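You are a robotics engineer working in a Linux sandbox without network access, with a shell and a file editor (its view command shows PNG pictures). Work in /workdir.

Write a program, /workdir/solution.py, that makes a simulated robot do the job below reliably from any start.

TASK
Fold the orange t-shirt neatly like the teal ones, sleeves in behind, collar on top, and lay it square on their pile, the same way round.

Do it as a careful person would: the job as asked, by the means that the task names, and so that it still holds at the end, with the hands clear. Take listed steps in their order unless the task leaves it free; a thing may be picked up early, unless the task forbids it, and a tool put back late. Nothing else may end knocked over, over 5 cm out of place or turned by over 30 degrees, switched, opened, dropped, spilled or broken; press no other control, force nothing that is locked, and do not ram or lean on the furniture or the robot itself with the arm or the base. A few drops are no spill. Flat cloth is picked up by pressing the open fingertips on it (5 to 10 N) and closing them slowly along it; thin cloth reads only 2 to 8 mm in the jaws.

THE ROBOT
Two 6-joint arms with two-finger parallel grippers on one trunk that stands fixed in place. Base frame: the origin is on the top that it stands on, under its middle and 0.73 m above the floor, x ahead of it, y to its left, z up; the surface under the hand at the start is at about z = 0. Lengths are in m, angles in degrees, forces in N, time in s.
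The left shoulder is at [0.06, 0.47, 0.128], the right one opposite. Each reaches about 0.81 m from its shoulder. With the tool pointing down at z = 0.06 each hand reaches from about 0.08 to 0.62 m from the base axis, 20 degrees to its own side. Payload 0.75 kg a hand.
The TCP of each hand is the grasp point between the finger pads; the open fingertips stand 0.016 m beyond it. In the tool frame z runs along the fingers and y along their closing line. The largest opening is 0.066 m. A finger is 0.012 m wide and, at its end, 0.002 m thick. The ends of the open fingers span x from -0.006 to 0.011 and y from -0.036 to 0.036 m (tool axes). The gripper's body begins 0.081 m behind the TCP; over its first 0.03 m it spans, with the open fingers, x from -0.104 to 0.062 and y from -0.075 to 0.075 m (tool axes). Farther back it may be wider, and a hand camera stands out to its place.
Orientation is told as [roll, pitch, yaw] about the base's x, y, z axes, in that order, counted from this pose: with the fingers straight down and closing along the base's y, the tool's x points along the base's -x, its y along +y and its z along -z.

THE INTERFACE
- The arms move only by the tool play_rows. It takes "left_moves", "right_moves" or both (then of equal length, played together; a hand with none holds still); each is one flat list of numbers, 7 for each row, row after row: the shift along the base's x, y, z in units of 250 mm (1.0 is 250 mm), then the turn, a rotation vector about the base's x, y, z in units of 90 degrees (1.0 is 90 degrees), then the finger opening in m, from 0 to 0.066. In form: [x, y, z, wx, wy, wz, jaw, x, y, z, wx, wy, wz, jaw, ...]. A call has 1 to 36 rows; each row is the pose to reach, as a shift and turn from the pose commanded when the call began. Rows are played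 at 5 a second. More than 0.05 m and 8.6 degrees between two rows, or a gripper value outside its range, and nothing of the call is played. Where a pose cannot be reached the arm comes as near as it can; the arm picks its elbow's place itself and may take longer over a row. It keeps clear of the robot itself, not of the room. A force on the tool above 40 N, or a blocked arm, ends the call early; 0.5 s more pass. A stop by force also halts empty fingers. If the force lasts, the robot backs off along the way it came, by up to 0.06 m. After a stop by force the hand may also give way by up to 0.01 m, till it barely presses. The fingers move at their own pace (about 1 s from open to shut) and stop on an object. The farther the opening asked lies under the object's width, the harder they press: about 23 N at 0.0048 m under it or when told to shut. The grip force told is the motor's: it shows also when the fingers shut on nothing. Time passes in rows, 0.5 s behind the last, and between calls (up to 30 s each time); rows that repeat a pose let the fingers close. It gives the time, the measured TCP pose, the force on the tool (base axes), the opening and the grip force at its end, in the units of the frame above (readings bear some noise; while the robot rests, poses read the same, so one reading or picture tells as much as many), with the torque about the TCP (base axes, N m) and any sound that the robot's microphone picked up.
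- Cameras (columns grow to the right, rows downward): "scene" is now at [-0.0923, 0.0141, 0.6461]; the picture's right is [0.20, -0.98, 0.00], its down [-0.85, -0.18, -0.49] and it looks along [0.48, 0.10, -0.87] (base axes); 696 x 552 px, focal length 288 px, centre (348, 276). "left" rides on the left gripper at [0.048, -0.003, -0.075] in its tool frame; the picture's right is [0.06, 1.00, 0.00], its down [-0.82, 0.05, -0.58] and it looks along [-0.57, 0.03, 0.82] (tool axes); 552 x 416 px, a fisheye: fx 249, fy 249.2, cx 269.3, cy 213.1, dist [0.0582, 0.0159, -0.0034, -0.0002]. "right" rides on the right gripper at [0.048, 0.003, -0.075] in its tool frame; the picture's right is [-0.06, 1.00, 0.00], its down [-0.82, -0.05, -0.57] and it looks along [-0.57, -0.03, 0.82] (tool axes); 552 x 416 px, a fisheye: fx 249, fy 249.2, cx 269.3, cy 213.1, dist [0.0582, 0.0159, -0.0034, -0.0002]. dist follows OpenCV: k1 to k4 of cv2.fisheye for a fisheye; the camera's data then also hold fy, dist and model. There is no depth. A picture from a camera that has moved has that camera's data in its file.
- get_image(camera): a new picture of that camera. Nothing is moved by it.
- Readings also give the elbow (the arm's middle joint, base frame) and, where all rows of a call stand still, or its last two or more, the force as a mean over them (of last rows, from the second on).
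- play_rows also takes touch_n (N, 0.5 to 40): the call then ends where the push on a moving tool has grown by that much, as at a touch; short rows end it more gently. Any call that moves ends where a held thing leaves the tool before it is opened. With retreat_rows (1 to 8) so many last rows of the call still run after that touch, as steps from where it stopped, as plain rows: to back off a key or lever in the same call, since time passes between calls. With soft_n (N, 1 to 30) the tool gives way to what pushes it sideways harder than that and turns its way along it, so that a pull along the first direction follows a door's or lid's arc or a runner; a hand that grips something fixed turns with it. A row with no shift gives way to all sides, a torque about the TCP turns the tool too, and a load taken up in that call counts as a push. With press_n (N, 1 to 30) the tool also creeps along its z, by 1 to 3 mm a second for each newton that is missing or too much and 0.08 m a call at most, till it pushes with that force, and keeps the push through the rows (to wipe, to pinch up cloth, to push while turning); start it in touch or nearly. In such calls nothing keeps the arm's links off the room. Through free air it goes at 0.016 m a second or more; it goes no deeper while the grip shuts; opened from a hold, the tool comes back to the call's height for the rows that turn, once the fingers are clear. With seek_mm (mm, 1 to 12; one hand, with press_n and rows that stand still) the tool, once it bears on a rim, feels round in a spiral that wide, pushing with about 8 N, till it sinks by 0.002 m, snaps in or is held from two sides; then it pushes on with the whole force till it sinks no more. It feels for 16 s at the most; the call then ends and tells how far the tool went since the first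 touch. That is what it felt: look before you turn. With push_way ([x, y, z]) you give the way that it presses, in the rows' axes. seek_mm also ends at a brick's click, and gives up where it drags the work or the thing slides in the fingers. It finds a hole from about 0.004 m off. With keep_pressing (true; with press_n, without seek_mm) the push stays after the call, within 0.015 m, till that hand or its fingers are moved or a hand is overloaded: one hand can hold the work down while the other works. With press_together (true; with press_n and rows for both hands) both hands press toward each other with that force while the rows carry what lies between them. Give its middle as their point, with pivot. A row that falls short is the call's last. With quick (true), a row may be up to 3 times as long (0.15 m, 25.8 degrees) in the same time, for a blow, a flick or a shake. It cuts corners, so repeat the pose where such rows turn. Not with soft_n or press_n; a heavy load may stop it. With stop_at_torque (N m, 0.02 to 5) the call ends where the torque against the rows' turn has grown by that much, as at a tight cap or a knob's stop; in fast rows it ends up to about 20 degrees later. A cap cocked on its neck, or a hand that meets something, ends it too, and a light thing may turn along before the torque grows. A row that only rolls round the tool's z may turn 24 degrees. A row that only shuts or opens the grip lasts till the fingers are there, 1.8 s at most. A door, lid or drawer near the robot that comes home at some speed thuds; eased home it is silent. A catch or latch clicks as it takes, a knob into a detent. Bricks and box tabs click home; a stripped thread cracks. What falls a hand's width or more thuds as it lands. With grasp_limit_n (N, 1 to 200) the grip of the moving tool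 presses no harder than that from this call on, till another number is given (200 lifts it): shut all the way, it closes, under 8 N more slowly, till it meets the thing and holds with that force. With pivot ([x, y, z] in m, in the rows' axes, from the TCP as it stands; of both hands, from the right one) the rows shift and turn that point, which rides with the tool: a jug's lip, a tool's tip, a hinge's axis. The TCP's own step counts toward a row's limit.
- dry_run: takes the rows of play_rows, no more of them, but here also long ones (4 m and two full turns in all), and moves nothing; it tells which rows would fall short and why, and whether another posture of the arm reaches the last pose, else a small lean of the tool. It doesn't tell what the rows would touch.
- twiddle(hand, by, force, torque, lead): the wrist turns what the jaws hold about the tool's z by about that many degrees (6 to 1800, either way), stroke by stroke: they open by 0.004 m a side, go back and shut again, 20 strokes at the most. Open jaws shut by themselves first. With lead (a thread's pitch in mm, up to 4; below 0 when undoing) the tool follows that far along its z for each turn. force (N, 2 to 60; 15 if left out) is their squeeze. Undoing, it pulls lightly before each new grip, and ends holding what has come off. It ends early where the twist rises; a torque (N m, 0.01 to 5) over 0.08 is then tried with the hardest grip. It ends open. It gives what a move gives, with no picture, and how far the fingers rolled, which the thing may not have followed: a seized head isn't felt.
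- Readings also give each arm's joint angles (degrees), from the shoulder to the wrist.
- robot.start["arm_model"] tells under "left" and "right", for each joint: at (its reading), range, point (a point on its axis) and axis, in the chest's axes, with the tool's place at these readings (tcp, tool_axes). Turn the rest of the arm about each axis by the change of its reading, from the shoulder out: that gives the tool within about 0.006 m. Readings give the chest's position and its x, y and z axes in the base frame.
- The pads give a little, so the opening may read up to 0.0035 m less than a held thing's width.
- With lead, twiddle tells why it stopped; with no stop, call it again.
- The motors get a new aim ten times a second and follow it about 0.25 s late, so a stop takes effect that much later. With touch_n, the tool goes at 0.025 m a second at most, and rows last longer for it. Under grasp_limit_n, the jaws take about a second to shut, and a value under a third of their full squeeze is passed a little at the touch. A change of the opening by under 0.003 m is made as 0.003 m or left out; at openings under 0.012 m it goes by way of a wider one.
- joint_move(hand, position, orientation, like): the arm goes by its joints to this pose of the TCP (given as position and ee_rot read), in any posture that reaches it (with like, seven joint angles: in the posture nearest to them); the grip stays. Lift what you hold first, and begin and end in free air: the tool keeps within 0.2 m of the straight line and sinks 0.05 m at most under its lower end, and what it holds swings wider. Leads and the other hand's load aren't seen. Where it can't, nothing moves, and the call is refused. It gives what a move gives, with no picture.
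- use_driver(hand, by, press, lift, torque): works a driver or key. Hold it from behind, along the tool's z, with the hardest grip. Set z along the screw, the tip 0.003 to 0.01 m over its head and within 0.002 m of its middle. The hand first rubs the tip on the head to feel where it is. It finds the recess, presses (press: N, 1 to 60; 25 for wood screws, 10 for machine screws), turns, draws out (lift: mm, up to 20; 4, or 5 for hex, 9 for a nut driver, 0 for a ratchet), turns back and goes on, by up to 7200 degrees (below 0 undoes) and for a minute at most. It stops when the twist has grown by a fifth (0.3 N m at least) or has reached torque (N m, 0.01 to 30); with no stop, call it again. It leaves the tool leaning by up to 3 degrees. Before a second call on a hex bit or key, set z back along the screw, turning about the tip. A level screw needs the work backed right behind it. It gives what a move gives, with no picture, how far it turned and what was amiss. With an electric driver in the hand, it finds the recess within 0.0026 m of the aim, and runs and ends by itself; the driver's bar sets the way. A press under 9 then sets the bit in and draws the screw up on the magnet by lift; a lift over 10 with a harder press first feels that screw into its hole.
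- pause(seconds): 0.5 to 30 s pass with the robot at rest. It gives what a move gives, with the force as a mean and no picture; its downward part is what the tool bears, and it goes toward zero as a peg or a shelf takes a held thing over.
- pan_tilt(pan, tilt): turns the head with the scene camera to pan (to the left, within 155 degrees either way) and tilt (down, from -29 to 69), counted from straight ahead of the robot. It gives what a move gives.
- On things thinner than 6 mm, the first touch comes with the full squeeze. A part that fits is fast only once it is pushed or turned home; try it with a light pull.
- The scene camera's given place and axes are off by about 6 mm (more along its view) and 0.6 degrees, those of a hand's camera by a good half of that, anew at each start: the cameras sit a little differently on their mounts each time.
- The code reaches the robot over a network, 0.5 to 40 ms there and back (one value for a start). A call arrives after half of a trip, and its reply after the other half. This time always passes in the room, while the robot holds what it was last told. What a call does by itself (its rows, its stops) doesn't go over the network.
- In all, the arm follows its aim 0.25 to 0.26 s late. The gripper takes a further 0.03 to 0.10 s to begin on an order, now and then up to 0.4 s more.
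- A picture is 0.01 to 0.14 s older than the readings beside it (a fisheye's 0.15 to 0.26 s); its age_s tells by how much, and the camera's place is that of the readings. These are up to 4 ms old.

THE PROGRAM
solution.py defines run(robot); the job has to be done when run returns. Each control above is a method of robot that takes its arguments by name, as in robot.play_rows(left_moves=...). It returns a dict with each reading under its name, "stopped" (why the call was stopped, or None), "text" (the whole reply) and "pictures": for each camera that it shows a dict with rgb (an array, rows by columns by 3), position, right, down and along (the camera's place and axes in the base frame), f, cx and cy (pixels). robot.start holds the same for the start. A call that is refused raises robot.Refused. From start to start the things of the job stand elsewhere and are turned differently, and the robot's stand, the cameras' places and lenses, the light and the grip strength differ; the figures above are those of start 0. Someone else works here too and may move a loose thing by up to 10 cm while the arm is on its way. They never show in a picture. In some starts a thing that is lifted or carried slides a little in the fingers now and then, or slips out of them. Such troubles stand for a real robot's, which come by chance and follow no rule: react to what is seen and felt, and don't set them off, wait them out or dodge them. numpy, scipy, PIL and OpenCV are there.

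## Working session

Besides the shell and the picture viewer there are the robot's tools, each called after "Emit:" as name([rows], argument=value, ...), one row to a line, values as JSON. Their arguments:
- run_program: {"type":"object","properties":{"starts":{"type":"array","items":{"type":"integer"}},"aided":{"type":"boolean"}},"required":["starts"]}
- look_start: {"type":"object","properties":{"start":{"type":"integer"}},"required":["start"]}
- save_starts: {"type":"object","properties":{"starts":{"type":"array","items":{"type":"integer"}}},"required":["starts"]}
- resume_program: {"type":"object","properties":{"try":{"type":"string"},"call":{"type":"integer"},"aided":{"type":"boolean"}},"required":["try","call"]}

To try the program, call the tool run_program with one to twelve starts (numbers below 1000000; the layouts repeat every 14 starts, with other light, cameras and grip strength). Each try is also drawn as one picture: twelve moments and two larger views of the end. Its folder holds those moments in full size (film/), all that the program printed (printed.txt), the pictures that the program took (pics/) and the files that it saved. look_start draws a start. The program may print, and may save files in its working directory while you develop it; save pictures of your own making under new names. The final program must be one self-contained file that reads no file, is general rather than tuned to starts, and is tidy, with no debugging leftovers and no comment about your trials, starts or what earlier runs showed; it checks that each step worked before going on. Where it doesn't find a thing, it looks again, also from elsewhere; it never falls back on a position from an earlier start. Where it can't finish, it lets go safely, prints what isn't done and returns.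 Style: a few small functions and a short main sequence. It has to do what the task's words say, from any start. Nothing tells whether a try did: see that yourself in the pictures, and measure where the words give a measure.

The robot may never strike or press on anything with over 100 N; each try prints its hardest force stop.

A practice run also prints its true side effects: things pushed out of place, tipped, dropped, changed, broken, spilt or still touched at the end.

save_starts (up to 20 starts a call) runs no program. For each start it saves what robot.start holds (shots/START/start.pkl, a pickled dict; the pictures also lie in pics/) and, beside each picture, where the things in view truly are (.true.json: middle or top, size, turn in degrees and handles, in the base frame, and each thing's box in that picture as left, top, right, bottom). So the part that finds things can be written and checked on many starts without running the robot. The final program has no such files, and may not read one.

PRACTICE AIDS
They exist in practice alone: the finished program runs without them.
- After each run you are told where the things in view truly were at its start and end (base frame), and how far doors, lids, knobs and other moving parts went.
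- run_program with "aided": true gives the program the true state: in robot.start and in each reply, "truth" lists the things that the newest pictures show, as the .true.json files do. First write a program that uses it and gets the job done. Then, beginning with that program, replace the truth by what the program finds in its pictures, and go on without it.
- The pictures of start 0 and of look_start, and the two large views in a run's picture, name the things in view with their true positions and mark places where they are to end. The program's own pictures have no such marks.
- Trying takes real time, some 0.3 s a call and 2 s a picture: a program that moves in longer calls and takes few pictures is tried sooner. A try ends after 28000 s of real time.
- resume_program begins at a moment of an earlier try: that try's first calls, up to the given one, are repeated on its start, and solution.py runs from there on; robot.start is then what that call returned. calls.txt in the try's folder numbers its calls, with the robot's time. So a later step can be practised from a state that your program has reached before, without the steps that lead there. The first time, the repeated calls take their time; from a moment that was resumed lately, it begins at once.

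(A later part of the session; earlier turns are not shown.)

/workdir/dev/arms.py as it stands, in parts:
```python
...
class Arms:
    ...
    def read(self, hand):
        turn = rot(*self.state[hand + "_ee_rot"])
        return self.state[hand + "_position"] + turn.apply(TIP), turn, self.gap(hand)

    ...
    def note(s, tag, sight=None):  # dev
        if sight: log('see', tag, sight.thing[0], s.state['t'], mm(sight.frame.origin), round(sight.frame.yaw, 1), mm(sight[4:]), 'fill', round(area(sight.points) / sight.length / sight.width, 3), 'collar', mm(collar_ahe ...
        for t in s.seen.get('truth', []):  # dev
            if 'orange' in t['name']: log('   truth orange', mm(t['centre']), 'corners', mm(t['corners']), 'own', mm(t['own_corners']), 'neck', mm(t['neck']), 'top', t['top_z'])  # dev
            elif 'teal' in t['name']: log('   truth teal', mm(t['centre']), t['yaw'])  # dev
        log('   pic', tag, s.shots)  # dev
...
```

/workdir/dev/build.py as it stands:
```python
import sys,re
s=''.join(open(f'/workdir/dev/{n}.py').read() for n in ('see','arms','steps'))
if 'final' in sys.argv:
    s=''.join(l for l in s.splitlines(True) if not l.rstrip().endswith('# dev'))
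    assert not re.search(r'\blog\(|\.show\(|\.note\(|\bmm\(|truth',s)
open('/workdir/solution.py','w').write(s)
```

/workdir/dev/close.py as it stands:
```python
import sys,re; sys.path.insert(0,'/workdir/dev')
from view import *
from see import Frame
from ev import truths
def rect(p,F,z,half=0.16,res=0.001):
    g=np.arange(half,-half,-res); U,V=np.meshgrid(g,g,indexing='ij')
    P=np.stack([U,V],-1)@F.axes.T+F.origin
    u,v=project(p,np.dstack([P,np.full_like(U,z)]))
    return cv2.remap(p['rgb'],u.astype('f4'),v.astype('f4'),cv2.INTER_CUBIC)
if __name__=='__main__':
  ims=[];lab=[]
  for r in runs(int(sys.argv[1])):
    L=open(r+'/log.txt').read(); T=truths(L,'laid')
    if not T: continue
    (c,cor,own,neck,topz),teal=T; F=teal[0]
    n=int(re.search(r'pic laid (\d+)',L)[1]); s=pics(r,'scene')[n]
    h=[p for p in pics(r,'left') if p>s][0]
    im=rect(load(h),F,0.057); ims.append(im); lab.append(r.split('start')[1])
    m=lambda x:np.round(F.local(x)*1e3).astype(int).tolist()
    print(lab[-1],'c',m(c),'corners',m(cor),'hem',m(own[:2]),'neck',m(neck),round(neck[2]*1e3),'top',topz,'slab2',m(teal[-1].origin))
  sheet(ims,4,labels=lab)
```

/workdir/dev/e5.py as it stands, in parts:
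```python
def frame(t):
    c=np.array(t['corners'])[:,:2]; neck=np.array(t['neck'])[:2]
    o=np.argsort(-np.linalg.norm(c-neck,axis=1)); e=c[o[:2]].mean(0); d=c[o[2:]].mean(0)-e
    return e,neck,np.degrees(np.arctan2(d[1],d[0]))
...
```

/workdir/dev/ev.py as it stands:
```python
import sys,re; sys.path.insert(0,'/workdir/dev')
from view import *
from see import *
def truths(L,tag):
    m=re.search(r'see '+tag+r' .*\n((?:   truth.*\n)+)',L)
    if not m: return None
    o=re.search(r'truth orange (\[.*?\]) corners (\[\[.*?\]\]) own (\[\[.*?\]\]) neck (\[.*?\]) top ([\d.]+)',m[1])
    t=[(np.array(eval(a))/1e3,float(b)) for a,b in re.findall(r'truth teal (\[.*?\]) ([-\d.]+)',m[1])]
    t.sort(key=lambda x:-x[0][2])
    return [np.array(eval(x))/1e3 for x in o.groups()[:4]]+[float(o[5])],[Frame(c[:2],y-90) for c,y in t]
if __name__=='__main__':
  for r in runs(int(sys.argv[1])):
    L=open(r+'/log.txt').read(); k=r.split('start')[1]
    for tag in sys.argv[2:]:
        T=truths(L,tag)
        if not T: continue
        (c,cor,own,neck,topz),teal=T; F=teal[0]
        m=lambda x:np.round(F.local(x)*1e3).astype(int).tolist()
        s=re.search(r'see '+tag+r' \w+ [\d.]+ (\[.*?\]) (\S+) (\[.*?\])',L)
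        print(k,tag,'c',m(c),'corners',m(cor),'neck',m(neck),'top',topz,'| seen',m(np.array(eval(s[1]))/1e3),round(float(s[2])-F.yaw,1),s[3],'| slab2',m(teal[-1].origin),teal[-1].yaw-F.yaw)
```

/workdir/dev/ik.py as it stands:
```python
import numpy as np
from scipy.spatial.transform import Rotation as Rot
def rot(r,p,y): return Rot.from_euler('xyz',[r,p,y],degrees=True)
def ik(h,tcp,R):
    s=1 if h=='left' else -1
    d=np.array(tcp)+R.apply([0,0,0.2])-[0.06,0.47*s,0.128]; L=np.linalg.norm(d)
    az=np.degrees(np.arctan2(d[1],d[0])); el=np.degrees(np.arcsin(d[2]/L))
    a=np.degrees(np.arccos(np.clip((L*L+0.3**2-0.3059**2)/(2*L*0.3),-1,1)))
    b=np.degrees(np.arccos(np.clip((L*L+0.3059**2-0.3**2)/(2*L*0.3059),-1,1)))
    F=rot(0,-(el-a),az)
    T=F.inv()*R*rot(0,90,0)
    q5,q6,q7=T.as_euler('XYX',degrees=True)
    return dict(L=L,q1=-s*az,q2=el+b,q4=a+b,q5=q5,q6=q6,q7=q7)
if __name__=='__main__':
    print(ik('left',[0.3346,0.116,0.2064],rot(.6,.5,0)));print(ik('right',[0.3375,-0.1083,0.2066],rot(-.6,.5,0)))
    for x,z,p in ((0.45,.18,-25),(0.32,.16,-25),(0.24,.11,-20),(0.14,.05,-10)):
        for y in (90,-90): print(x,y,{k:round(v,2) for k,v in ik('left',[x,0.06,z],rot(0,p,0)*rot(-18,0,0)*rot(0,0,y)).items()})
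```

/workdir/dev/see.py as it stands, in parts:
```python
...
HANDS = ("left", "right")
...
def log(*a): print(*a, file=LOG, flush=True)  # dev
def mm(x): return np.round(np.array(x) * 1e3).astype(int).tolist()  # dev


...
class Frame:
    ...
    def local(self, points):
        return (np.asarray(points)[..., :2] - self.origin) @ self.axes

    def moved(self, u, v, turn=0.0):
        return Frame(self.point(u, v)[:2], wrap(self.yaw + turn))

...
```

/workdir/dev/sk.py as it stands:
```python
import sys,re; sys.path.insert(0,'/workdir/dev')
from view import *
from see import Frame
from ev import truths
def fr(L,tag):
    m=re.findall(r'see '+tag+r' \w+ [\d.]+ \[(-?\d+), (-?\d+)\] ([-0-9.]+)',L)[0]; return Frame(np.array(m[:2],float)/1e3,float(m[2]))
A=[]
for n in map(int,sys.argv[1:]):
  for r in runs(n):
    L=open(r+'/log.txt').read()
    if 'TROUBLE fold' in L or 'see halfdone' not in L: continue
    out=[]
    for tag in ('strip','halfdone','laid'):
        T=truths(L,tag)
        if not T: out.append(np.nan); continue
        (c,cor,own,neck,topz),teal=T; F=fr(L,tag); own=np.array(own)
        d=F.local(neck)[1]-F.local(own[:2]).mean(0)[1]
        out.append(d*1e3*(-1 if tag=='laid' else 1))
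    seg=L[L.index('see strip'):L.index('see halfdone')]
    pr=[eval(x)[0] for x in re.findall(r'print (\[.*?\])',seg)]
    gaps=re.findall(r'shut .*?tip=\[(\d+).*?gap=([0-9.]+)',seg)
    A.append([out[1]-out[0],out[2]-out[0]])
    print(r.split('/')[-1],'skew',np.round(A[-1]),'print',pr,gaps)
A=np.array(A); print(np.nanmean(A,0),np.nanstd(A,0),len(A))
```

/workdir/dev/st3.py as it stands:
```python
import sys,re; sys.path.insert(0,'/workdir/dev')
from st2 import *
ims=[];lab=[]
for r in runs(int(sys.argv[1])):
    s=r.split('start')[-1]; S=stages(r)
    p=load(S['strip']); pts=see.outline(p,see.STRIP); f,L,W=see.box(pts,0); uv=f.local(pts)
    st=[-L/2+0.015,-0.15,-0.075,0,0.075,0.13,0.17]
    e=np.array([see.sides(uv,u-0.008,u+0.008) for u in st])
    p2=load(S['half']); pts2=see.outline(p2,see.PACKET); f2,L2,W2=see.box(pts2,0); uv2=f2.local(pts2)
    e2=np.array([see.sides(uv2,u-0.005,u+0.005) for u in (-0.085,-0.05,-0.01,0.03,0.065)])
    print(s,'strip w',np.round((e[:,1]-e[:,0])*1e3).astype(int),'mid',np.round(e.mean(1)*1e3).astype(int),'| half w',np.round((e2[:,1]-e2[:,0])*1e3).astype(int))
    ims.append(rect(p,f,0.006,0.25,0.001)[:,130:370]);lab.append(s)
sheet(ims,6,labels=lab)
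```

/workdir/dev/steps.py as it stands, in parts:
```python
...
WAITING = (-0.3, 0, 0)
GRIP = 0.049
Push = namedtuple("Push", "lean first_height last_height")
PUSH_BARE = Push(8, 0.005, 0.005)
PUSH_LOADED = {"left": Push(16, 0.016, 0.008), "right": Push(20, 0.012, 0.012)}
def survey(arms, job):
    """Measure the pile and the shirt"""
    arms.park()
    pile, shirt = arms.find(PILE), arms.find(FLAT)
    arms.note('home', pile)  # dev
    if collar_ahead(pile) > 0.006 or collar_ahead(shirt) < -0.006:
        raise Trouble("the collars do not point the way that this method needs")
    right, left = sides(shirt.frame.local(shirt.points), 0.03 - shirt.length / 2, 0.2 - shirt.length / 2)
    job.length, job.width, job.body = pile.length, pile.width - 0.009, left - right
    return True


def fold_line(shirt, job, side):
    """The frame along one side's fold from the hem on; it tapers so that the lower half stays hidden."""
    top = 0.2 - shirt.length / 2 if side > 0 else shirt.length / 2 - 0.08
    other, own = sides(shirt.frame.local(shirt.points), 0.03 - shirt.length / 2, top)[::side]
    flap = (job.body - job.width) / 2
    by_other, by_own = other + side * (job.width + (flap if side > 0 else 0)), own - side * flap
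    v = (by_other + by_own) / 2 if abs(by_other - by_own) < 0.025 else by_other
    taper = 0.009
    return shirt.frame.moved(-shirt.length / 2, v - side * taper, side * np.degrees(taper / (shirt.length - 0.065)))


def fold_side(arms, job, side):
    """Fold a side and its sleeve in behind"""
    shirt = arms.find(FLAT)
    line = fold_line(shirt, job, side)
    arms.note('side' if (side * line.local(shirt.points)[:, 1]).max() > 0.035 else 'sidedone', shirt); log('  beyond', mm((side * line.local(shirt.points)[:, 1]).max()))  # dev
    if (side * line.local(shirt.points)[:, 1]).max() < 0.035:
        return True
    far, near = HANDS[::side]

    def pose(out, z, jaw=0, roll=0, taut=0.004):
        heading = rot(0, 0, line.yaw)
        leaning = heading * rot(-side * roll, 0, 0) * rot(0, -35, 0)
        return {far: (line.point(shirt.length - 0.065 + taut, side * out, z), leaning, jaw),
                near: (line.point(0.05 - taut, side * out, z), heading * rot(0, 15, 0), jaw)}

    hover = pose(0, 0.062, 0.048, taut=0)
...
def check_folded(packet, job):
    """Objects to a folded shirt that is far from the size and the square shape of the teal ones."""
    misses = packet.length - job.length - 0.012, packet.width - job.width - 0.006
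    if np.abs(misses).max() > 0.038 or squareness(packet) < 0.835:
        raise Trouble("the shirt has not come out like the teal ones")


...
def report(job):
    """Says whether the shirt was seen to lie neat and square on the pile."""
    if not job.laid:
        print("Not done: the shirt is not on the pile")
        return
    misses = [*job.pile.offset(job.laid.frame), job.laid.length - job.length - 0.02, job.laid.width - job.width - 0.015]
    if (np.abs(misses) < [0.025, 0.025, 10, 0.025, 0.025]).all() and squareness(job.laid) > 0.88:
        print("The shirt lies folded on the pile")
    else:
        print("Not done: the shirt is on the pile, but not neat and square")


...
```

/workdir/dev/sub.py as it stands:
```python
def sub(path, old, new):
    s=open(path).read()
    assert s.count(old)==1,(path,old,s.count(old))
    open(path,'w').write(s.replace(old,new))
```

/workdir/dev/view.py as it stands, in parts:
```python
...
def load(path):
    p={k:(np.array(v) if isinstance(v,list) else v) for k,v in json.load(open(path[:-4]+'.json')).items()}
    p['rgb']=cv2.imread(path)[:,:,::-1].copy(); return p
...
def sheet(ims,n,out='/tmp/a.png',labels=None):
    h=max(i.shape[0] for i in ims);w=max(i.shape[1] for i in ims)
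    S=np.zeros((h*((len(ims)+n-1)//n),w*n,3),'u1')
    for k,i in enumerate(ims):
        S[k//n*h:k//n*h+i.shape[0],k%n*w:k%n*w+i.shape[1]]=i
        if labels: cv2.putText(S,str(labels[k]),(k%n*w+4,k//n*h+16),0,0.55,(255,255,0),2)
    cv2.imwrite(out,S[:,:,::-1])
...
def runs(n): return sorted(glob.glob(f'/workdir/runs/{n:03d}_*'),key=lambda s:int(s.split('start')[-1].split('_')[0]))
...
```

```bash
cd /workdir && cp dev/steps.py dev/steps_037.py && python3 - <<'E'
import sys; sys.path.insert(0,'dev')
from sub import sub
P='dev/steps.py'
sub(P,"pile.length, pile.width - 0.009, left - right","pile.length, pile.width - 0.002, left - right")
sub(P,"    taper = 0.009\n","")
sub(P,"    return shirt.frame.moved(-shirt.length / 2, v - side * taper, side * np.degrees(taper / (shirt.length - 0.065)))","    return shirt.frame.moved(-shirt.length / 2, v - side * TAPER, side * np.degrees(TAPER / (shirt.length - 0.065)))")
sub(P,"GRIP = 0.049\n","GRIP = 0.049\nTAPER = 0.026\n")
sub(P,"packet.width - job.width - 0.006","packet.width - job.width")
sub(P,"job.laid.width - job.width - 0.015]","job.laid.width - job.width - 0.008]")
E
python3 dev/build.py && python3 dev/fake.py 0 2; grep -n "beyond" runs/033*/log.txt | awk '{print $NF}' | sort -n | uniq -c | head -30 | tr '\n' ' '
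```

```text
  home [-1, 0, 0] clearance 0
  home [-17, 0, 0] clearance 16
The shirt lies folded on the pile
0 129
The shirt lies folded on the pile
2 129
      1 -7       1 -3       2 -2       1 -1       1 0       2 1       1 2       1 3       2 4       1 5       3 6       1 8       2 9       1 13       1 14       1 16       1 19       1 25       1 159       2 161       1 162       2 163       2 165       1 166       1 168       1 169       4 170       2 171       3 172       2 173 
```

```bash
cd /workdir && python3 - <<'E'
import sys; sys.path.insert(0,'dev')
from sub import sub
P='dev/steps.py'
sub(P,'''def fold_line(shirt, job, side):
    """The frame along one side's fold from the hem on; it tapers so that the lower half stays hidden."""''','''def folded_edge(shirt, job, side):
    """The frame along one side of the shirt as it is to be folded, from the hem on."""''')
sub(P,"    return shirt.frame.moved(-shirt.length / 2, v - side * TAPER, side * np.degrees(TAPER / (shirt.length - 0.065)))","    return shirt.frame.moved(-shirt.length / 2, v)")
s=open(P).read()
a=s.index("    line = fold_line(shirt, job, side)"); b=s.index("    far, near = HANDS[::side]")
s=s[:a]+'''    edge = folded_edge(shirt, job, side)
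    arms.note('side' if (side * edge.local(shirt.points)[:, 1]).max() > 0.035 else 'sidedone', shirt); log('  beyond', mm((side * edge.local(shirt.points)[:, 1]).max()))  # dev
    if (side * edge.local(shirt.points)[:, 1]).max() < 0.035:
        return True
    # The fold runs inward toward the hem, so that the lower half stays hidden behind the upper.
    line = edge.moved(0, -side * TAPER, side * np.degrees(TAPER / (shirt.length - 0.065)))
'''+s[b:]
open(P,'w').write(s)
E
python3 dev/build.py && python3 dev/fake.py 0 2
```

```text
  home [-1, 0, 0] clearance 0
  home [-17, 0, 0] clearance 16
The shirt lies folded on the pile
0 129
The shirt lies folded on the pile
2 129
```

Emit:
run_program(starts=[145,146,147,148,149,150,151,152,153,154,155,156], aided=true)

```text
start 145: the program ran to its end; ended at 146 s after 100 calls; force stops 0; side effects: none; picture: runs/038_start145/film.png
truly, at the start (base frame, m): orange t-shirt middle [0.291, 0.0, 0.002], its own corners (two of the hem, then the upper outer ends) [[0.054, 0.159, 0.002], [0.065, -0.174, 0.002], [0.415, -0.248, 0.003], [0.397, 0.256, 0.003]], the middle of its top edge [0.494, 0.007, 0.002], 100% lying open; folded teal t-shirt middle [0.33, 0.392, 0.031], turned 101.0 degrees; folded teal t-shirt middle [0.331, 0.382, 0.01], turned 99.0 degrees
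truly, at the end (base frame, m): orange t-shirt middle [0.349, 0.387, 0.054], its own corners (two of the hem, then the upper outer ends) [[0.261, 0.357, 0.055], [0.256, 0.374, 0.056], [0.321, 0.354, 0.054], [0.304, 0.443, 0.05]], the middle of its top edge [0.242, 0.372, 0.048], 25% lying open; folded teal t-shirt middle [0.345, 0.386, 0.031], turned 97.0 degrees; folded teal t-shirt middle [0.343, 0.38, 0.01], turned 99.0 degrees
The shirt lies folded on the pile

start 146: the program ran to its end; ended at 146 s after 102 calls; force stops 0; side effects: none; picture: runs/038_start146/film.png
truly, at the start (base frame, m): orange t-shirt middle [0.291, 0.0, 0.002], its own corners (two of the hem, then the upper outer ends) [[0.054, 0.159, 0.002], [0.065, -0.174, 0.002], [0.415, -0.248, 0.003], [0.397, 0.256, 0.003]], the middle of its top edge [0.494, 0.007, 0.002], 100% lying open; folded teal t-shirt middle [0.298, 0.426, 0.031], turned 104.0 degrees; folded teal t-shirt middle [0.299, 0.417, 0.01], turned 101.0 degrees
truly, at the end (base frame, m): orange t-shirt middle [0.328, 0.428, 0.053], its own corners (two of the hem, then the upper outer ends) [[0.246, 0.393, 0.051], [0.23, 0.429, 0.052], [0.294, 0.391, 0.055], [0.276, 0.461, 0.051]], the middle of its top edge [0.222, 0.406, 0.044], 27% lying open; folded teal t-shirt middle [0.316, 0.424, 0.031], turned 99.0 degrees; folded teal t-shirt middle [0.314, 0.417, 0.01], turned 102.0 degrees
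The shirt lies folded on the pile

start 147: the program ran to its end; ended at 145 s after 98 calls; force stops 0; side effects: none; picture: runs/038_start147/film.png
truly, at the start (base frame, m): orange t-shirt middle [0.291, 0.0, 0.002], its own corners (two of the hem, then the upper outer ends) [[0.054, 0.159, 0.002], [0.065, -0.174, 0.002], [0.415, -0.248, 0.003], [0.397, 0.256, 0.003]], the middle of its top edge [0.494, 0.007, 0.002], 100% lying open; folded teal t-shirt middle [0.286, 0.418, 0.031], turned 90.0 degrees; folded teal t-shirt middle [0.287, 0.416, 0.01], turned 88.0 degrees
truly, at the end (base frame, m): orange t-shirt middle [0.311, 0.41, 0.053], its own corners (two of the hem, then the upper outer ends) [[0.209, 0.395, 0.052], [0.218, 0.412, 0.05], [0.279, 0.377, 0.055], [0.269, 0.484, 0.046]], the middle of its top edge [0.206, 0.42, 0.051], 25% lying open; folded teal t-shirt middle [0.306, 0.414, 0.031], turned 87.0 degrees; folded teal t-shirt middle [0.305, 0.417, 0.01], turned 87.0 degrees
The shirt lies folded on the pile

start 148: the program ran to its end; ended at 148 s after 101 calls; force stops 0; side effects: none; picture: runs/038_start148/film.png
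truly, at the start (base frame, m): orange t-shirt middle [0.291, 0.0, 0.002], its own corners (two of the hem, then the upper outer ends) [[0.054, 0.159, 0.002], [0.065, -0.174, 0.002], [0.415, -0.248, 0.003], [0.397, 0.256, 0.003]], the middle of its top edge [0.494, 0.007, 0.002], 100% lying open; folded teal t-shirt middle [0.354, 0.435, 0.031], turned 86.0 degrees; folded teal t-shirt middle [0.355, 0.435, 0.01], turned 84.0 degrees
truly, at the end (base frame, m): orange t-shirt middle [0.374, 0.421, 0.054], its own corners (two of the hem, then the upper outer ends) [[0.277, 0.441, 0.052], [0.277, 0.452, 0.049], [0.352, 0.395, 0.059], [0.355, 0.363, 0.07]], the middle of its top edge [0.268, 0.445, 0.053], 26% lying open; folded teal t-shirt middle [0.365, 0.427, 0.031], turned 81.0 degrees; folded teal t-shirt middle [0.366, 0.433, 0.01], turned 82.0 degrees
The shirt lies folded on the pile

start 149: the program ran to its end; ended at 142 s after 99 calls; force stops 0; side effects: none; picture: runs/038_start149/film.png
truly, at the start (base frame, m): orange t-shirt middle [0.291, 0.0, 0.002], its own corners (two of the hem, then the upper outer ends) [[0.054, 0.159, 0.002], [0.065, -0.174, 0.002], [0.415, -0.248, 0.003], [0.397, 0.256, 0.003]], the middle of its top edge [0.494, 0.007, 0.002], 100% lying open; folded teal t-shirt middle [0.312, 0.388, 0.031], turned 84.0 degrees; folded teal t-shirt middle [0.314, 0.391, 0.01], turned 81.0 degrees
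truly, at the end (base frame, m): orange t-shirt middle [0.336, 0.379, 0.053], its own corners (two of the hem, then the upper outer ends) [[0.237, 0.367, 0.052], [0.237, 0.407, 0.052], [0.287, 0.357, 0.055], [0.279, 0.44, 0.059]], the middle of its top edge [0.232, 0.401, 0.054], 27% lying open; folded teal t-shirt middle [0.329, 0.385, 0.031], turned 80.0 degrees; folded teal t-shirt middle [0.326, 0.39, 0.01], turned 81.0 degrees
The shirt lies folded on the pile

start 150: the program ran to its end; ended at 156 s after 105 calls; force stops 0; side effects: none; picture: runs/038_start150/film.png
truly, at the start (base frame, m): orange t-shirt middle [0.291, 0.0, 0.002], its own corners (two of the hem, then the upper outer ends) [[0.054, 0.159, 0.002], [0.065, -0.174, 0.002], [0.415, -0.248, 0.003], [0.397, 0.256, 0.003]], the middle of its top edge [0.494, 0.007, 0.002], 100% lying open; folded teal t-shirt middle [0.342, 0.417, 0.031], turned 98.0 degrees; folded teal t-shirt middle [0.342, 0.409, 0.01], turned 95.0 degrees
truly, at the end (base frame, m): orange t-shirt middle [0.336, 0.415, 0.054], its own corners (two of the hem, then the upper outer ends) [[0.232, 0.41, 0.046], [0.238, 0.436, 0.049], [0.315, 0.373, 0.055], [0.272, 0.478, 0.055]], the middle of its top edge [0.231, 0.379, 0.051], 25% lying open; folded teal t-shirt middle [0.322, 0.41, 0.031], turned 96.0 degrees; folded teal t-shirt middle [0.321, 0.402, 0.01], turned 98.0 degrees
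The shirt lies folded on the pile

start 151: the program ran to its end; ended at 154 s after 106 calls; force stops 0; side effects: none; picture: runs/038_start151/film.png
truly, at the start (base frame, m): orange t-shirt middle [0.291, 0.0, 0.002], its own corners (two of the hem, then the upper outer ends) [[0.054, 0.159, 0.002], [0.065, -0.174, 0.002], [0.415, -0.248, 0.003], [0.397, 0.256, 0.003]], the middle of its top edge [0.494, 0.007, 0.002], 100% lying open; folded teal t-shirt middle [0.365, 0.432, 0.031], turned 73.0 degrees; folded teal t-shirt middle [0.366, 0.427, 0.01], turned 70.0 degrees
truly, at the end (base frame, m): orange t-shirt middle [0.396, 0.412, 0.053], its own corners (two of the hem, then the upper outer ends) [[0.298, 0.411, 0.051], [0.312, 0.469, 0.052], [0.345, 0.399, 0.054], [0.384, 0.452, 0.06]], the middle of its top edge [0.302, 0.472, 0.051], 29% lying open; folded teal t-shirt middle [0.385, 0.427, 0.031], turned 63.0 degrees; folded teal t-shirt middle [0.385, 0.419, 0.01], turned 65.0 degrees
The shirt lies folded on the pile

start 152: the program ran to its end; ended at 155 s after 106 calls; force stops 0; side effects: none; picture: runs/038_start152/film.png
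truly, at the start (base frame, m): orange t-shirt middle [0.291, 0.0, 0.002], its own corners (two of the hem, then the upper outer ends) [[0.054, 0.159, 0.002], [0.065, -0.174, 0.002], [0.415, -0.248, 0.003], [0.397, 0.256, 0.003]], the middle of its top edge [0.494, 0.007, 0.002], 100% lying open; folded teal t-shirt middle [0.311, 0.4, 0.031], turned 72.0 degrees; folded teal t-shirt middle [0.313, 0.395, 0.01], turned 70.0 degrees
truly, at the end (base frame, m): orange t-shirt middle [0.338, 0.371, 0.053], its own corners (two of the hem, then the upper outer ends) [[0.252, 0.378, 0.054], [0.247, 0.384, 0.051], [0.275, 0.337, 0.05], [0.34, 0.454, 0.047]], the middle of its top edge [0.239, 0.429, 0.043], 27% lying open; folded teal t-shirt middle [0.326, 0.384, 0.031], turned 66.0 degrees; folded teal t-shirt middle [0.326, 0.38, 0.01], turned 67.0 degrees
The shirt lies folded on the pile

start 153: the program ran to its end; ended at 146 s after 99 calls; force stops 0; side effects: none; picture: runs/038_start153/film.png
truly, at the start (base frame, m): orange t-shirt middle [0.291, 0.0, 0.002], its own corners (two of the hem, then the upper outer ends) [[0.054, 0.159, 0.002], [0.065, -0.174, 0.002], [0.415, -0.248, 0.003], [0.397, 0.256, 0.003]], the middle of its top edge [0.494, 0.007, 0.002], 100% lying open; folded teal t-shirt middle [0.356, 0.444, 0.031], turned 73.0 degrees; folded teal t-shirt middle [0.358, 0.44, 0.01], turned 70.0 degrees
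truly, at the end (base frame, m): orange t-shirt middle [0.389, 0.427, 0.054], its own corners (two of the hem, then the upper outer ends) [[0.3, 0.461, 0.051], [0.314, 0.492, 0.057], [0.352, 0.419, 0.055], [0.361, 0.495, 0.053]], the middle of its top edge [0.291, 0.472, 0.05], 27% lying open; folded teal t-shirt middle [0.379, 0.436, 0.031], turned 65.0 degrees; folded teal t-shirt middle [0.382, 0.432, 0.01], turned 65.0 degrees
The shirt lies folded on the pile

start 154: the program ran to its end; ended at 143 s after 99 calls; force stops 0; side effects: none; picture: runs/038_start154/film.png
truly, at the start (base frame, m): orange t-shirt middle [0.291, 0.0, 0.002], its own corners (two of the hem, then the upper outer ends) [[0.054, 0.159, 0.002], [0.065, -0.174, 0.002], [0.415, -0.248, 0.003], [0.397, 0.256, 0.003]], the middle of its top edge [0.494, 0.007, 0.002], 100% lying open; folded teal t-shirt middle [0.311, 0.426, 0.031], turned 71.0 degrees; folded teal t-shirt middle [0.313, 0.42, 0.01], turned 69.0 degrees
truly, at the end (base frame, m): orange t-shirt middle [0.334, 0.418, 0.053], its own corners (two of the hem, then the upper outer ends) [[0.243, 0.427, 0.051], [0.247, 0.466, 0.052], [0.296, 0.405, 0.054], [0.311, 0.502, 0.048]], the middle of its top edge [0.234, 0.464, 0.048], 27% lying open; folded teal t-shirt middle [0.322, 0.425, 0.031], turned 68.0 degrees; folded teal t-shirt middle [0.319, 0.424, 0.01], turned 69.0 degrees
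The shirt lies folded on the pile

start 155: the program ran to its end; ended at 148 s after 101 calls; force stops 0; side effects: none; picture: runs/038_start155/film.png
truly, at the start (base frame, m): orange t-shirt middle [0.291, 0.0, 0.002], its own corners (two of the hem, then the upper outer ends) [[0.054, 0.159, 0.002], [0.065, -0.174, 0.002], [0.415, -0.248, 0.003], [0.397, 0.256, 0.003]], the middle of its top edge [0.494, 0.007, 0.002], 100% lying open; folded teal t-shirt middle [0.305, 0.4, 0.031], turned 111.0 degrees; folded teal t-shirt middle [0.307, 0.396, 0.01], turned 108.0 degrees
truly, at the end (base frame, m): orange t-shirt middle [0.349, 0.408, 0.055], its own corners (two of the hem, then the upper outer ends) [[0.262, 0.394, 0.055], [0.259, 0.421, 0.054], [0.316, 0.35, 0.06], [0.35, 0.346, 0.063]], the middle of its top edge [0.237, 0.392, 0.043], 26% lying open; folded teal t-shirt middle [0.335, 0.411, 0.031], turned 99.0 degrees; folded teal t-shirt middle [0.334, 0.406, 0.01], turned 101.0 degrees
The shirt lies folded on the pile

start 156: the program ran to its end; ended at 155 s after 101 calls; force stops 0; side effects: none; picture: runs/038_start156/film.png
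truly, at the start (base frame, m): orange t-shirt middle [0.291, 0.0, 0.002], its own corners (two of the hem, then the upper outer ends) [[0.054, 0.159, 0.002], [0.065, -0.174, 0.002], [0.415, -0.248, 0.003], [0.397, 0.256, 0.003]], the middle of its top edge [0.494, 0.007, 0.002], 100% lying open; folded teal t-shirt middle [0.283, 0.381, 0.031], turned 84.0 degrees; folded teal t-shirt middle [0.285, 0.383, 0.01], turned 81.0 degrees
truly, at the end (base frame, m): orange t-shirt middle [0.314, 0.381, 0.053], its own corners (two of the hem, then the upper outer ends) [[0.222, 0.403, 0.051], [0.235, 0.412, 0.05], [0.255, 0.344, 0.055], [0.283, 0.446, 0.051]], the middle of its top edge [0.205, 0.387, 0.051], 27% lying open; folded teal t-shirt middle [0.298, 0.382, 0.031], turned 80.0 degrees; folded teal t-shirt middle [0.296, 0.386, 0.01], turned 82.0 degrees
The shirt lies folded on the pile
```

```bash
cd /workdir && python3 dev/st3.py 38 && cp /tmp/a.png /tmp/c.png && python3 dev/close.py 38 && python3 dev/sk.py 38 | cut -c1-60 && grep -h "TROUBLE\|!!" runs/038*/log.txt | cut -c1-160; grep -h beyond runs/038*/log.txt | awk '$NF<100{printf "%s ",$NF}'
```

```text
145 strip w [156 157 155 155 157 159 160] mid [2 0 0 0 1 1 3] | half w [157 161 185 166 163]
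146 strip w [172 166 164 166 166 170 170] mid [1 0 1 0 0 0 3] | half w [168 168 188 188 192]
147 strip w [165 162 159 158 161 163 162] mid [ 3  2  0 -1  0  0  5] | half w [157 162 170 181 168]
148 strip w [158 154 156 160 160 164 166] mid [ 1 -2 -1  1  1 -1  3] | half w [163 169 175 177 181]
149 strip w [171 166 168 167 169 173 172] mid [ 0  0 -1  0  0  0  3] | half w [168 179 193 183 188]
150 strip w [161 159 160 158 155 164 151] mid [ 0  1  0  0  0 -2  5] | half w [154 160 167 163 163]
151 strip w [176 173 174 174 174 174 177] mid [ 0  1 -1  0  0  2  1] | half w [173 183 195 201 191]
152 strip w [151 149 153 158 159 157 159] mid [-2 -2  0 -1 -1  2  2] | half w [154 165 182 162 160]
153 strip w [168 170 169 172 177 180 182] mid [3 0 0 0 1 4 3] | half w [172 172 182 190 192]
154 strip w [170 165 165 165 163 170 169] mid [ 2  1 -1 -2  0  0  3] | half w [163 177 185 188 175]
155 strip w [156 156 158 158 158 156 154] mid [1 0 0 1 0 0 2] | half w [158 161 169 169 170]
156 strip w [156 156 160 168 170 176 184] mid [ 0  1  1  0 -1  1 -1] | half w [165 171 178 184 185]
145 c [4, 0] corners [[98, 78], [-91, 89], [-103, -84], [99, -76]] hem [[-87, -20], [-90, -2]] neck [-104, -4] 48 top 0.075 slab2 [5, 10]
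146 c [13, -2] corners [[100, 94], [-83, 94], [-84, -106], [117, -75]] hem [[-74, -24], [-84, 15]] neck [-95, -7] 46 top 0.075 slab2 [5, 8]
147 c [5, -4] corners [[100, 75], [-92, 89], [-86, -106], [99, -77]] hem [[-96, -26], [-88, -8]] neck [-99, -2] 52 top 0.073 slab2 [2, 10]
148 c [9, -6] corners [[109, 78], [-90, 87], [-80, -105], [102, -80]] hem [[-90, -2], [-91, 10]] neck [-98, 2] 54 top 0.076 slab2 [5, 10]
149 c [8, -5] corners [[102, 80], [-73, 105], [-86, -105], [104, -84]] hem [[-88, -35], [-94, 5]] neck [-98, -1] 53 top 0.073 slab2 [3, 9]
150 c [14, -1] corners [[108, 86], [-75, 88], [-86, -103], [111, -73]] hem [[-89, 6], [-82, 30]] neck [-94, -26] 51 top 0.075 slab2 [4, 8]
151 c [17, -8] corners [[108, 80], [-82, 100], [-59, -119], [118, -89]] hem [[-70, -54], [-83, 4]] neck [-93, 2] 51 top 0.073 slab2 [5, 11]
152 c [16, -6] corners [[112, 72], [-97, 85], [-91, -84], [114, -79]] hem [[-65, -35], [-72, -32]] neck [-97, 5] 43 top 0.074 slab2 [3, 9]
153 c [13, -4] corners [[114, 78], [-78, 89], [-81, -106], [108, -90]] hem [[-82, -10], [-82, 23]] neck [-95, -6] 52 top 0.074 slab2 [5, 9]
154 c [14, -4] corners [[108, 80], [-89, 84], [-92, -86], [118, -80]] hem [[-73, -30], [-84, 7]] neck [-94, 2] 49 top 0.073 slab2 [2, 9]
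155 c [13, -7] corners [[102, 85], [-99, 75], [-89, -102], [112, -65]] hem [[-75, -7], [-73, 21]] neck [-98, -5] 43 top 0.08 slab2 [4, 8]
156 c [16, -3] corners [[117, 77], [-79, 86], [-87, -106], [104, -93]] hem [[-79, 3], [-67, 15]] neck [-94, -16] 51 top 0.076 slab2 [2, 9]
038_start145 skew [-36. -16.] print [1, 1] [('268', '0.0065'
038_start146 skew [ -6. -15.] print [4, 3] [('269', '0.0065'
038_start147 skew [-25. -24.] print [2, 3] [('274', '0.0065'
038_start148 skew [-6.  0.] print [-5, -4] [('280', '0.0065'
038_start149 skew [-27. -26.] print [0, 6] [('280', '0.0068'
038_start150 skew [-3. 21.] print [20, 5] [('278', '0.0062')
038_start151 skew [-39. -25.] print [0, -6] [('271', '0.0065
038_start152 skew [-35. -42.] print [-9, -17] [('262', '0.00
038_start153 skew [-23. -16.] print [-10, -9] [('277', '0.00
038_start154 skew [-35. -28.] print [10, 1] [('255', '0.005'
038_start155 skew [-6. 10.] print [-4, -3] [('271', '0.0066'
038_start156 skew [-4. 12.] print [-5, -6] [('270', '0.0065'
[-20.5456023  -12.48848967] [13.77913211 18.21515533] 12
-16 -18 -9 -10 -3 -12 -13 -8 -11 -11 -19 -18 -11 -8 -9 -16 -11 -8 -9 -16 -13 -17 -6 -4 
```

View /tmp/a.png

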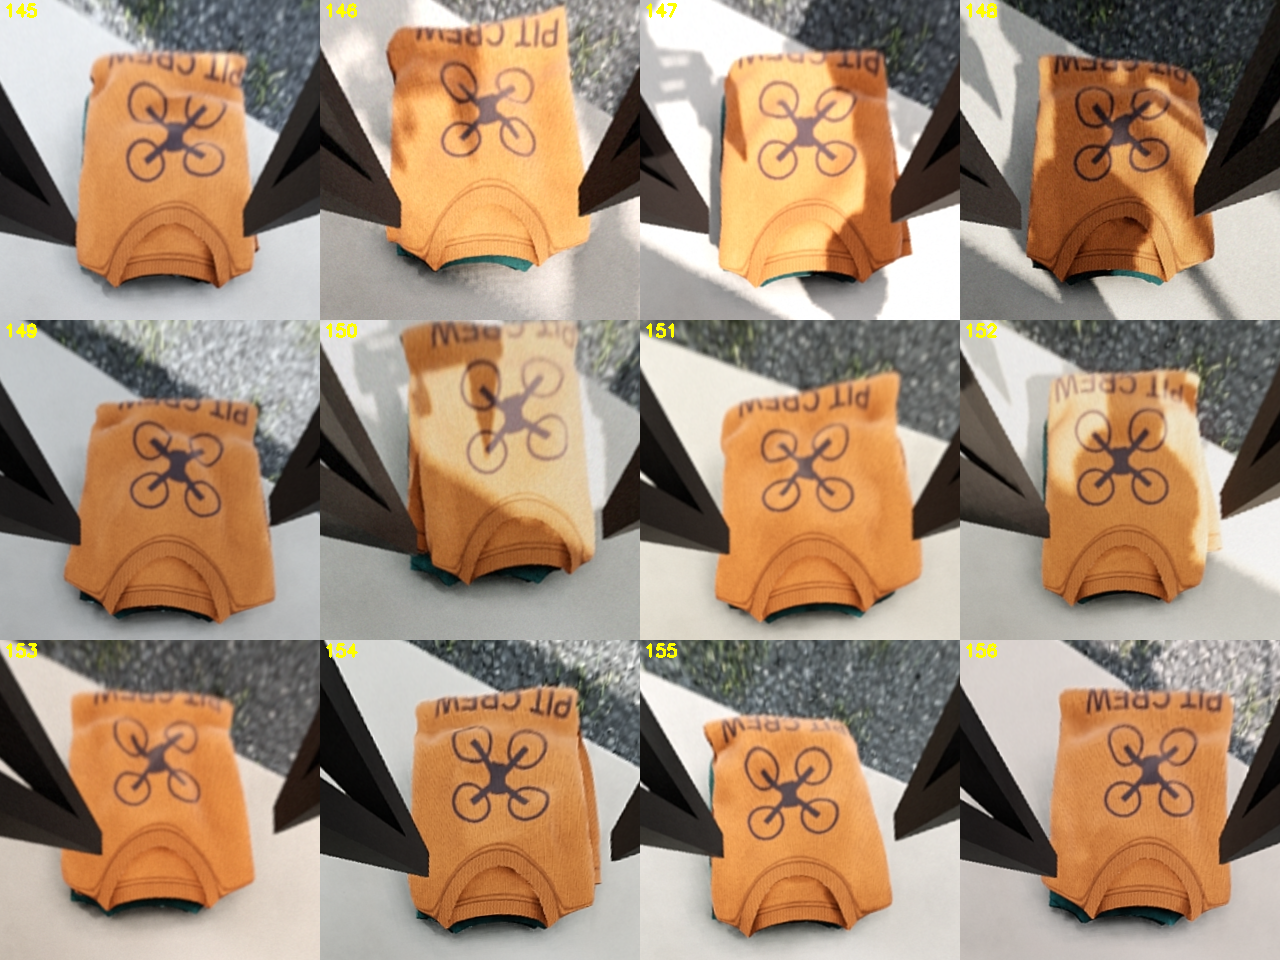

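```bash
cd /workdir && head -20 dev/cal.py; cat > dev/ft.py <<'E'
import sys,re; sys.path.insert(0,'/workdir/dev')
from view import *
def hover(r,k=2):
    P=sorted(glob.glob(r+'/pics/*.png'))[3:]; cam=[p.split('_')[-1][:-4] for p in P]
    pairs=[i for i in range(len(P)-1) if cam[i]=='left' and cam[i+1]=='right' and cam[i-1]=='scene']
    return P[pairs[k]],P[pairs[k]+1]
if __name__=='__main__':
  ims=[];lab=[]
  for r in runs(int(sys.argv[1]))[:12]:
    for h,p in zip('lr',hover(r)):
        q=load(p); im=q['rgb'].copy(); cv2.line(im,(round(q['cx']),100),(round(q['cx']),300),(0,255,0),1)
        ims.append(im[110:270,150:390]); lab.append(r[-3:]+h+' %.0f %.0f'%(q['cx'],q['cy']))
  sheet(ims,6,labels=lab)
E
python3 dev/ft.py 38; cat runs/038_start152/pics/000_left.json; echo; cat runs/038_start155/pics/000_left.json
```

```text
import sys;sys.path.insert(0,'/workdir/dev')
from view import *
from scipy.optimize import least_squares
from scipy.spatial import cKDTree
from scipy.spatial.transform import Rotation as Rot
import pickle
def rays(p,uv):
    x=(uv[:,0]-p['cx'])/p['f'];y=(uv[:,1]-p['cy'])/p.get('fy',p['f'])
    if p.get('model')=='fisheye':
        td=np.hypot(x,y)+1e-9;th=td.copy();k=p['dist']
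        for _ in range(8): th=td/(1+k[0]*th**2+k[1]*th**4+k[2]*th**6+k[3]*th**8)
        x,y,z=x/td*np.sin(th),y/td*np.sin(th),np.cos(th)
    else: z=np.ones_like(x)
    return np.outer(x,p['right'])+np.outer(y,p['down'])+np.outer(z,p['along'])
def hit(o,d,z): return (o+d*((z-o[2])/np.minimum(d[:,2],-1e-3))[:,None])[:,:2]
def warm(rgb):
    f=cv2.GaussianBlur(rgb.astype('f4'),(0,0),0.8)
    return (f[...,0]-f[...,2])/(f.sum(-1)+30)
def biggest(m):
    cs,_=cv2.findContours(m.astype('u1'),cv2.RETR_EXTERNAL,cv2.CHAIN_APPROX_NONE)
{"position": [0.2907, 0.1066, 0.3232], "right": [-0.0579, 0.9982, 0.0107], "down": [0.8207, 0.0414, 0.5698], "along": [0.5683, 0.0418, -0.8217], "f": 249.0, "cx": 269.3, "cy": 213.1, "fy": 249.2, "dist": [0.0582, 0.0159, -0.0034, -0.0002], "model": "fisheye", "age_s": 0.227}
{"position": [0.2863, 0.1124, 0.2806], "right": [-0.0583, 0.9982, 0.0118], "down": [0.8217, 0.0413, 0.5685], "along": [0.567, 0.0429, -0.8226], "f": 249.0, "cx": 269.3, "cy": 213.1, "fy": 249.2, "dist": [0.0582, 0.0159, -0.0034, -0.0002], "model": "fisheye", "age_s": 0.192}
```

View /tmp/a.png

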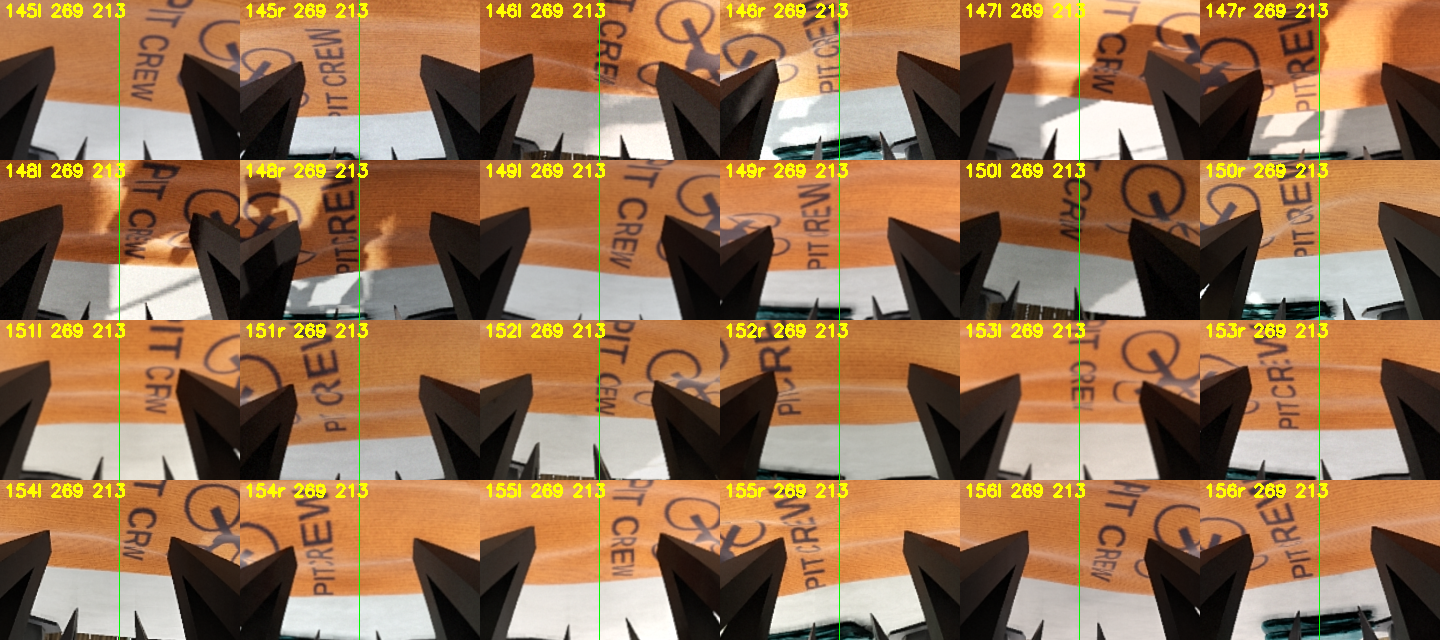

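```bash
cd /workdir && cat > dev/pp.py <<'E'
import sys,re; sys.path.insert(0,'/workdir/dev')
from view import *
from ft import hover
def pressed(r):
    hl,hr=hover(r,2); P=sorted(glob.glob(r+'/pics/*.png')); i=P.index(hr)
    return P[i+1],P[i+2]
if __name__=='__main__':
  ims=[];lab=[]
  for r in runs(int(sys.argv[1]))[:12]:
    for h,p in zip('lr',pressed(r)):
        q=load(p); im=q['rgb'].copy()
        ims.append(im[40:240,120:420]); lab.append(r[-3:]+h)
  sheet(ims,4,labels=lab)
E
python3 dev/pp.py 38
```

```text
(no output)
```

View /tmp/a.png

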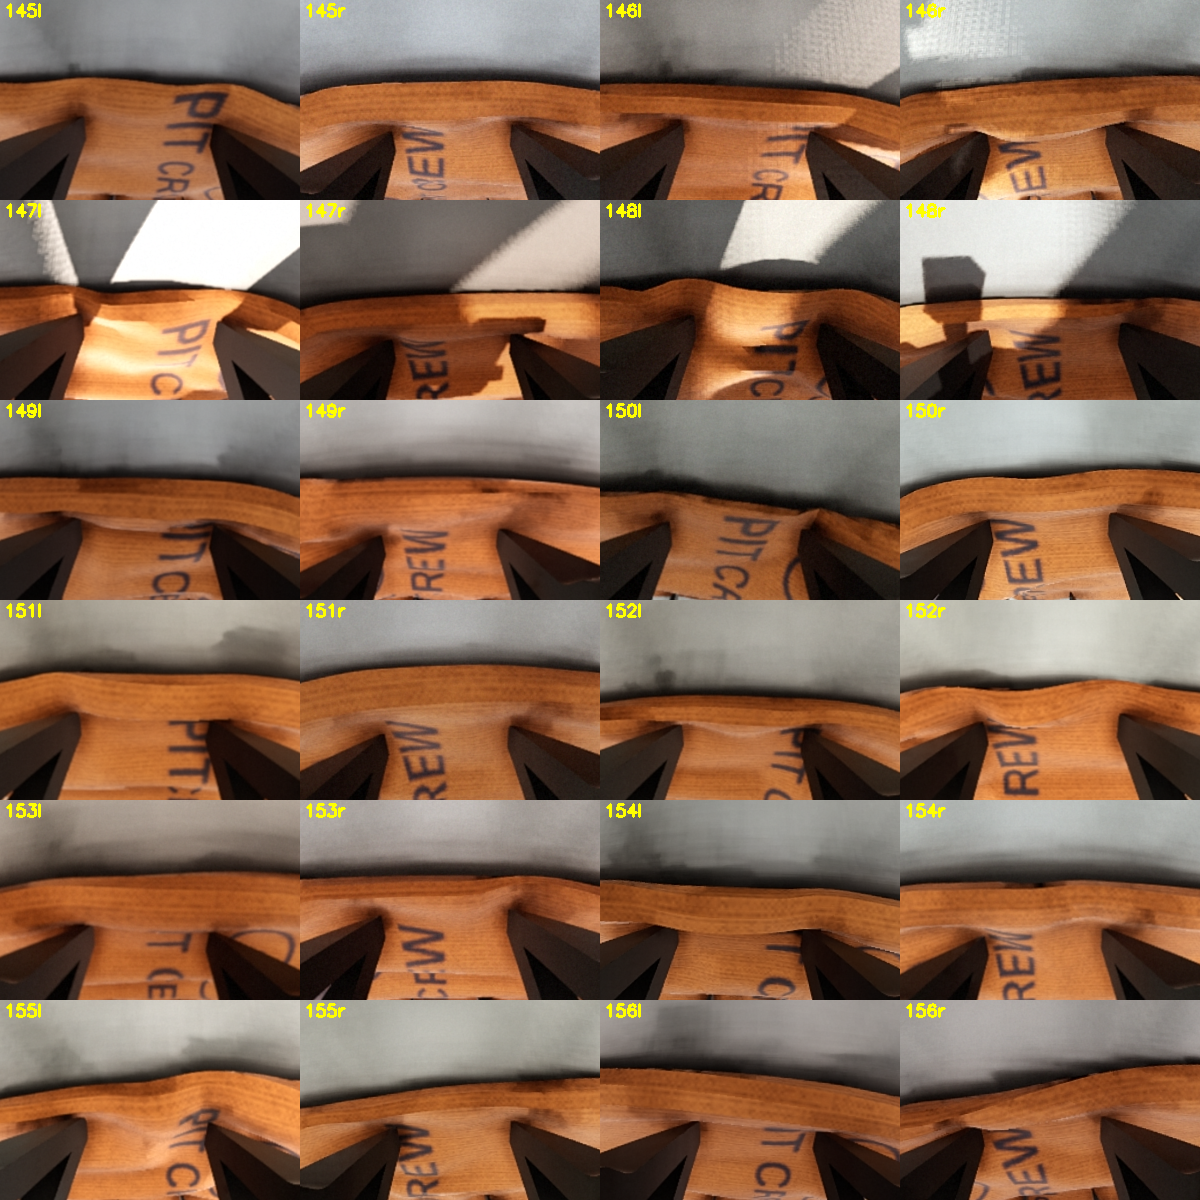

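```bash
cd /workdir && cat > dev/tips.py <<'E'
import sys,re; sys.path.insert(0,'/workdir/dev')
from view import *
def tip_cols(pic):
    """columns of the inner edges of the two fingers a little below their tips"""
    light=cv2.GaussianBlur(pic['rgb'].max(-1).astype('f4'),(0,0),1)
    cx=int(pic['cx']); band=np.log(light[178:200]+10)
    best=[]
    for s in (-1,1):
        rows=np.arange(22); sc=[]
        cols=np.arange(30,110)
        for c in cols:
            x=np.round(cx+s*(c+SL*(rows-11))).astype(int)
            sc.append(np.mean(band[rows,x-2*s]-band[rows,x+2*s]))
        best.append((s*cols[np.argmax(sc)],max(sc)))
    return best
SL=0.2
if __name__=='__main__':
  from ft import hover
  for r in runs(int(sys.argv[1])):
    out=[]
    for i in (0,1):
        o=[]
        for k in range(4):
            b=tip_cols(load(hover(r,k)[i])); o.append((b[0][0]+b[1][0])/2)
        b=tip_cols(load(r+'/pics/000_'+('left','right')[i]+'.png')); o.append((b[0][0]+b[1][0])/2)
        out.append(np.array(o))
    L=open(r+'/log.txt').read()
    print(r[-3:],*out,re.search(r'see home .*?(\[\d+, \d+\]) fill',L)[1],re.search(r'see side .*?(\[\d+, \d+\]) fill',L)[1],re.findall(r'collar tip (-?\d+)',L),re.search(r'see strip .*?(\[\d+, \d+\]) fill',L)[1])
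E
python3 dev/tips.py 38
```

```text
145 [-2.5 -2.5 -3.  -7.  -3.5] [4.  4.  4.  4.5 4.5] [212, 180] [443, 331] ['9', '-4'] [428, 156]
146 [-5.  -5.  -5.  -5.5 -6. ] [-1. -2. -1.  0.  0.] [210, 182] [447, 334] ['6', '-19'] [427, 166]
147 [ -2.   -2.   -2.5 -11.   -3. ] [  3.  -23.    2.    2.5  13. ] [210, 180] [445, 334] ['9', '-13'] [433, 160]
148 [9.  6.  5.5 4.  4.5] [6.5 8.5 6.5 7.  7.5] [205, 176] [443, 332] ['4', '-6'] [432, 159]
149 [-4.5 -4.5 -4.5 -5.  -5.5] [-8.5 -8.  -8.  -7.5 -7.5] [214, 184] [449, 333] ['6', '-1'] [436, 167]
150 [ -3.  -15.5 -15.5 -15.5 -15.5] [ 3.   3.   2.5  3.5 11.5] [216, 184] [453, 336] ['11', '-10'] [433, 158]
151 [-7.5 -7.5 -7.5 -8.5 -9. ] [-1.  -1.  -1.  -0.5 -0.5] [213, 188] [451, 336] ['10', '-5'] [435, 174]
152 [-6.  -8.  -8.  -9.  -8.5] [ 4.5 12.   4.5  5.   5.5] [205, 179] [437, 331] ['6', '-16'] [418, 156]
153 [-0.5  0.5  0.5  0.  -0.5] [-2.5 -2.  -2.  -1.  -1.5] [209, 186] [448, 334] ['2', '1'] [434, 173]
154 [-11. -11. -11. -14. -11.] [-4.5 -3.5 -4.  -3.5 -3.5] [214, 188] [447, 333] ['12', '-10'] [433, 164]
155 [-4.  -4.5 -4.5 -4.5 -5. ] [6. 7. 6. 7. 7.] [210, 179] [446, 334] ['-22', '-16'] [428, 156]
156 [7.  6.5 6.5 1.5 5.5] [-6.5 -6.5 -6.5 -5.5 -5. ] [212, 182] [446, 332] ['5', '-18'] [428, 167]
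```

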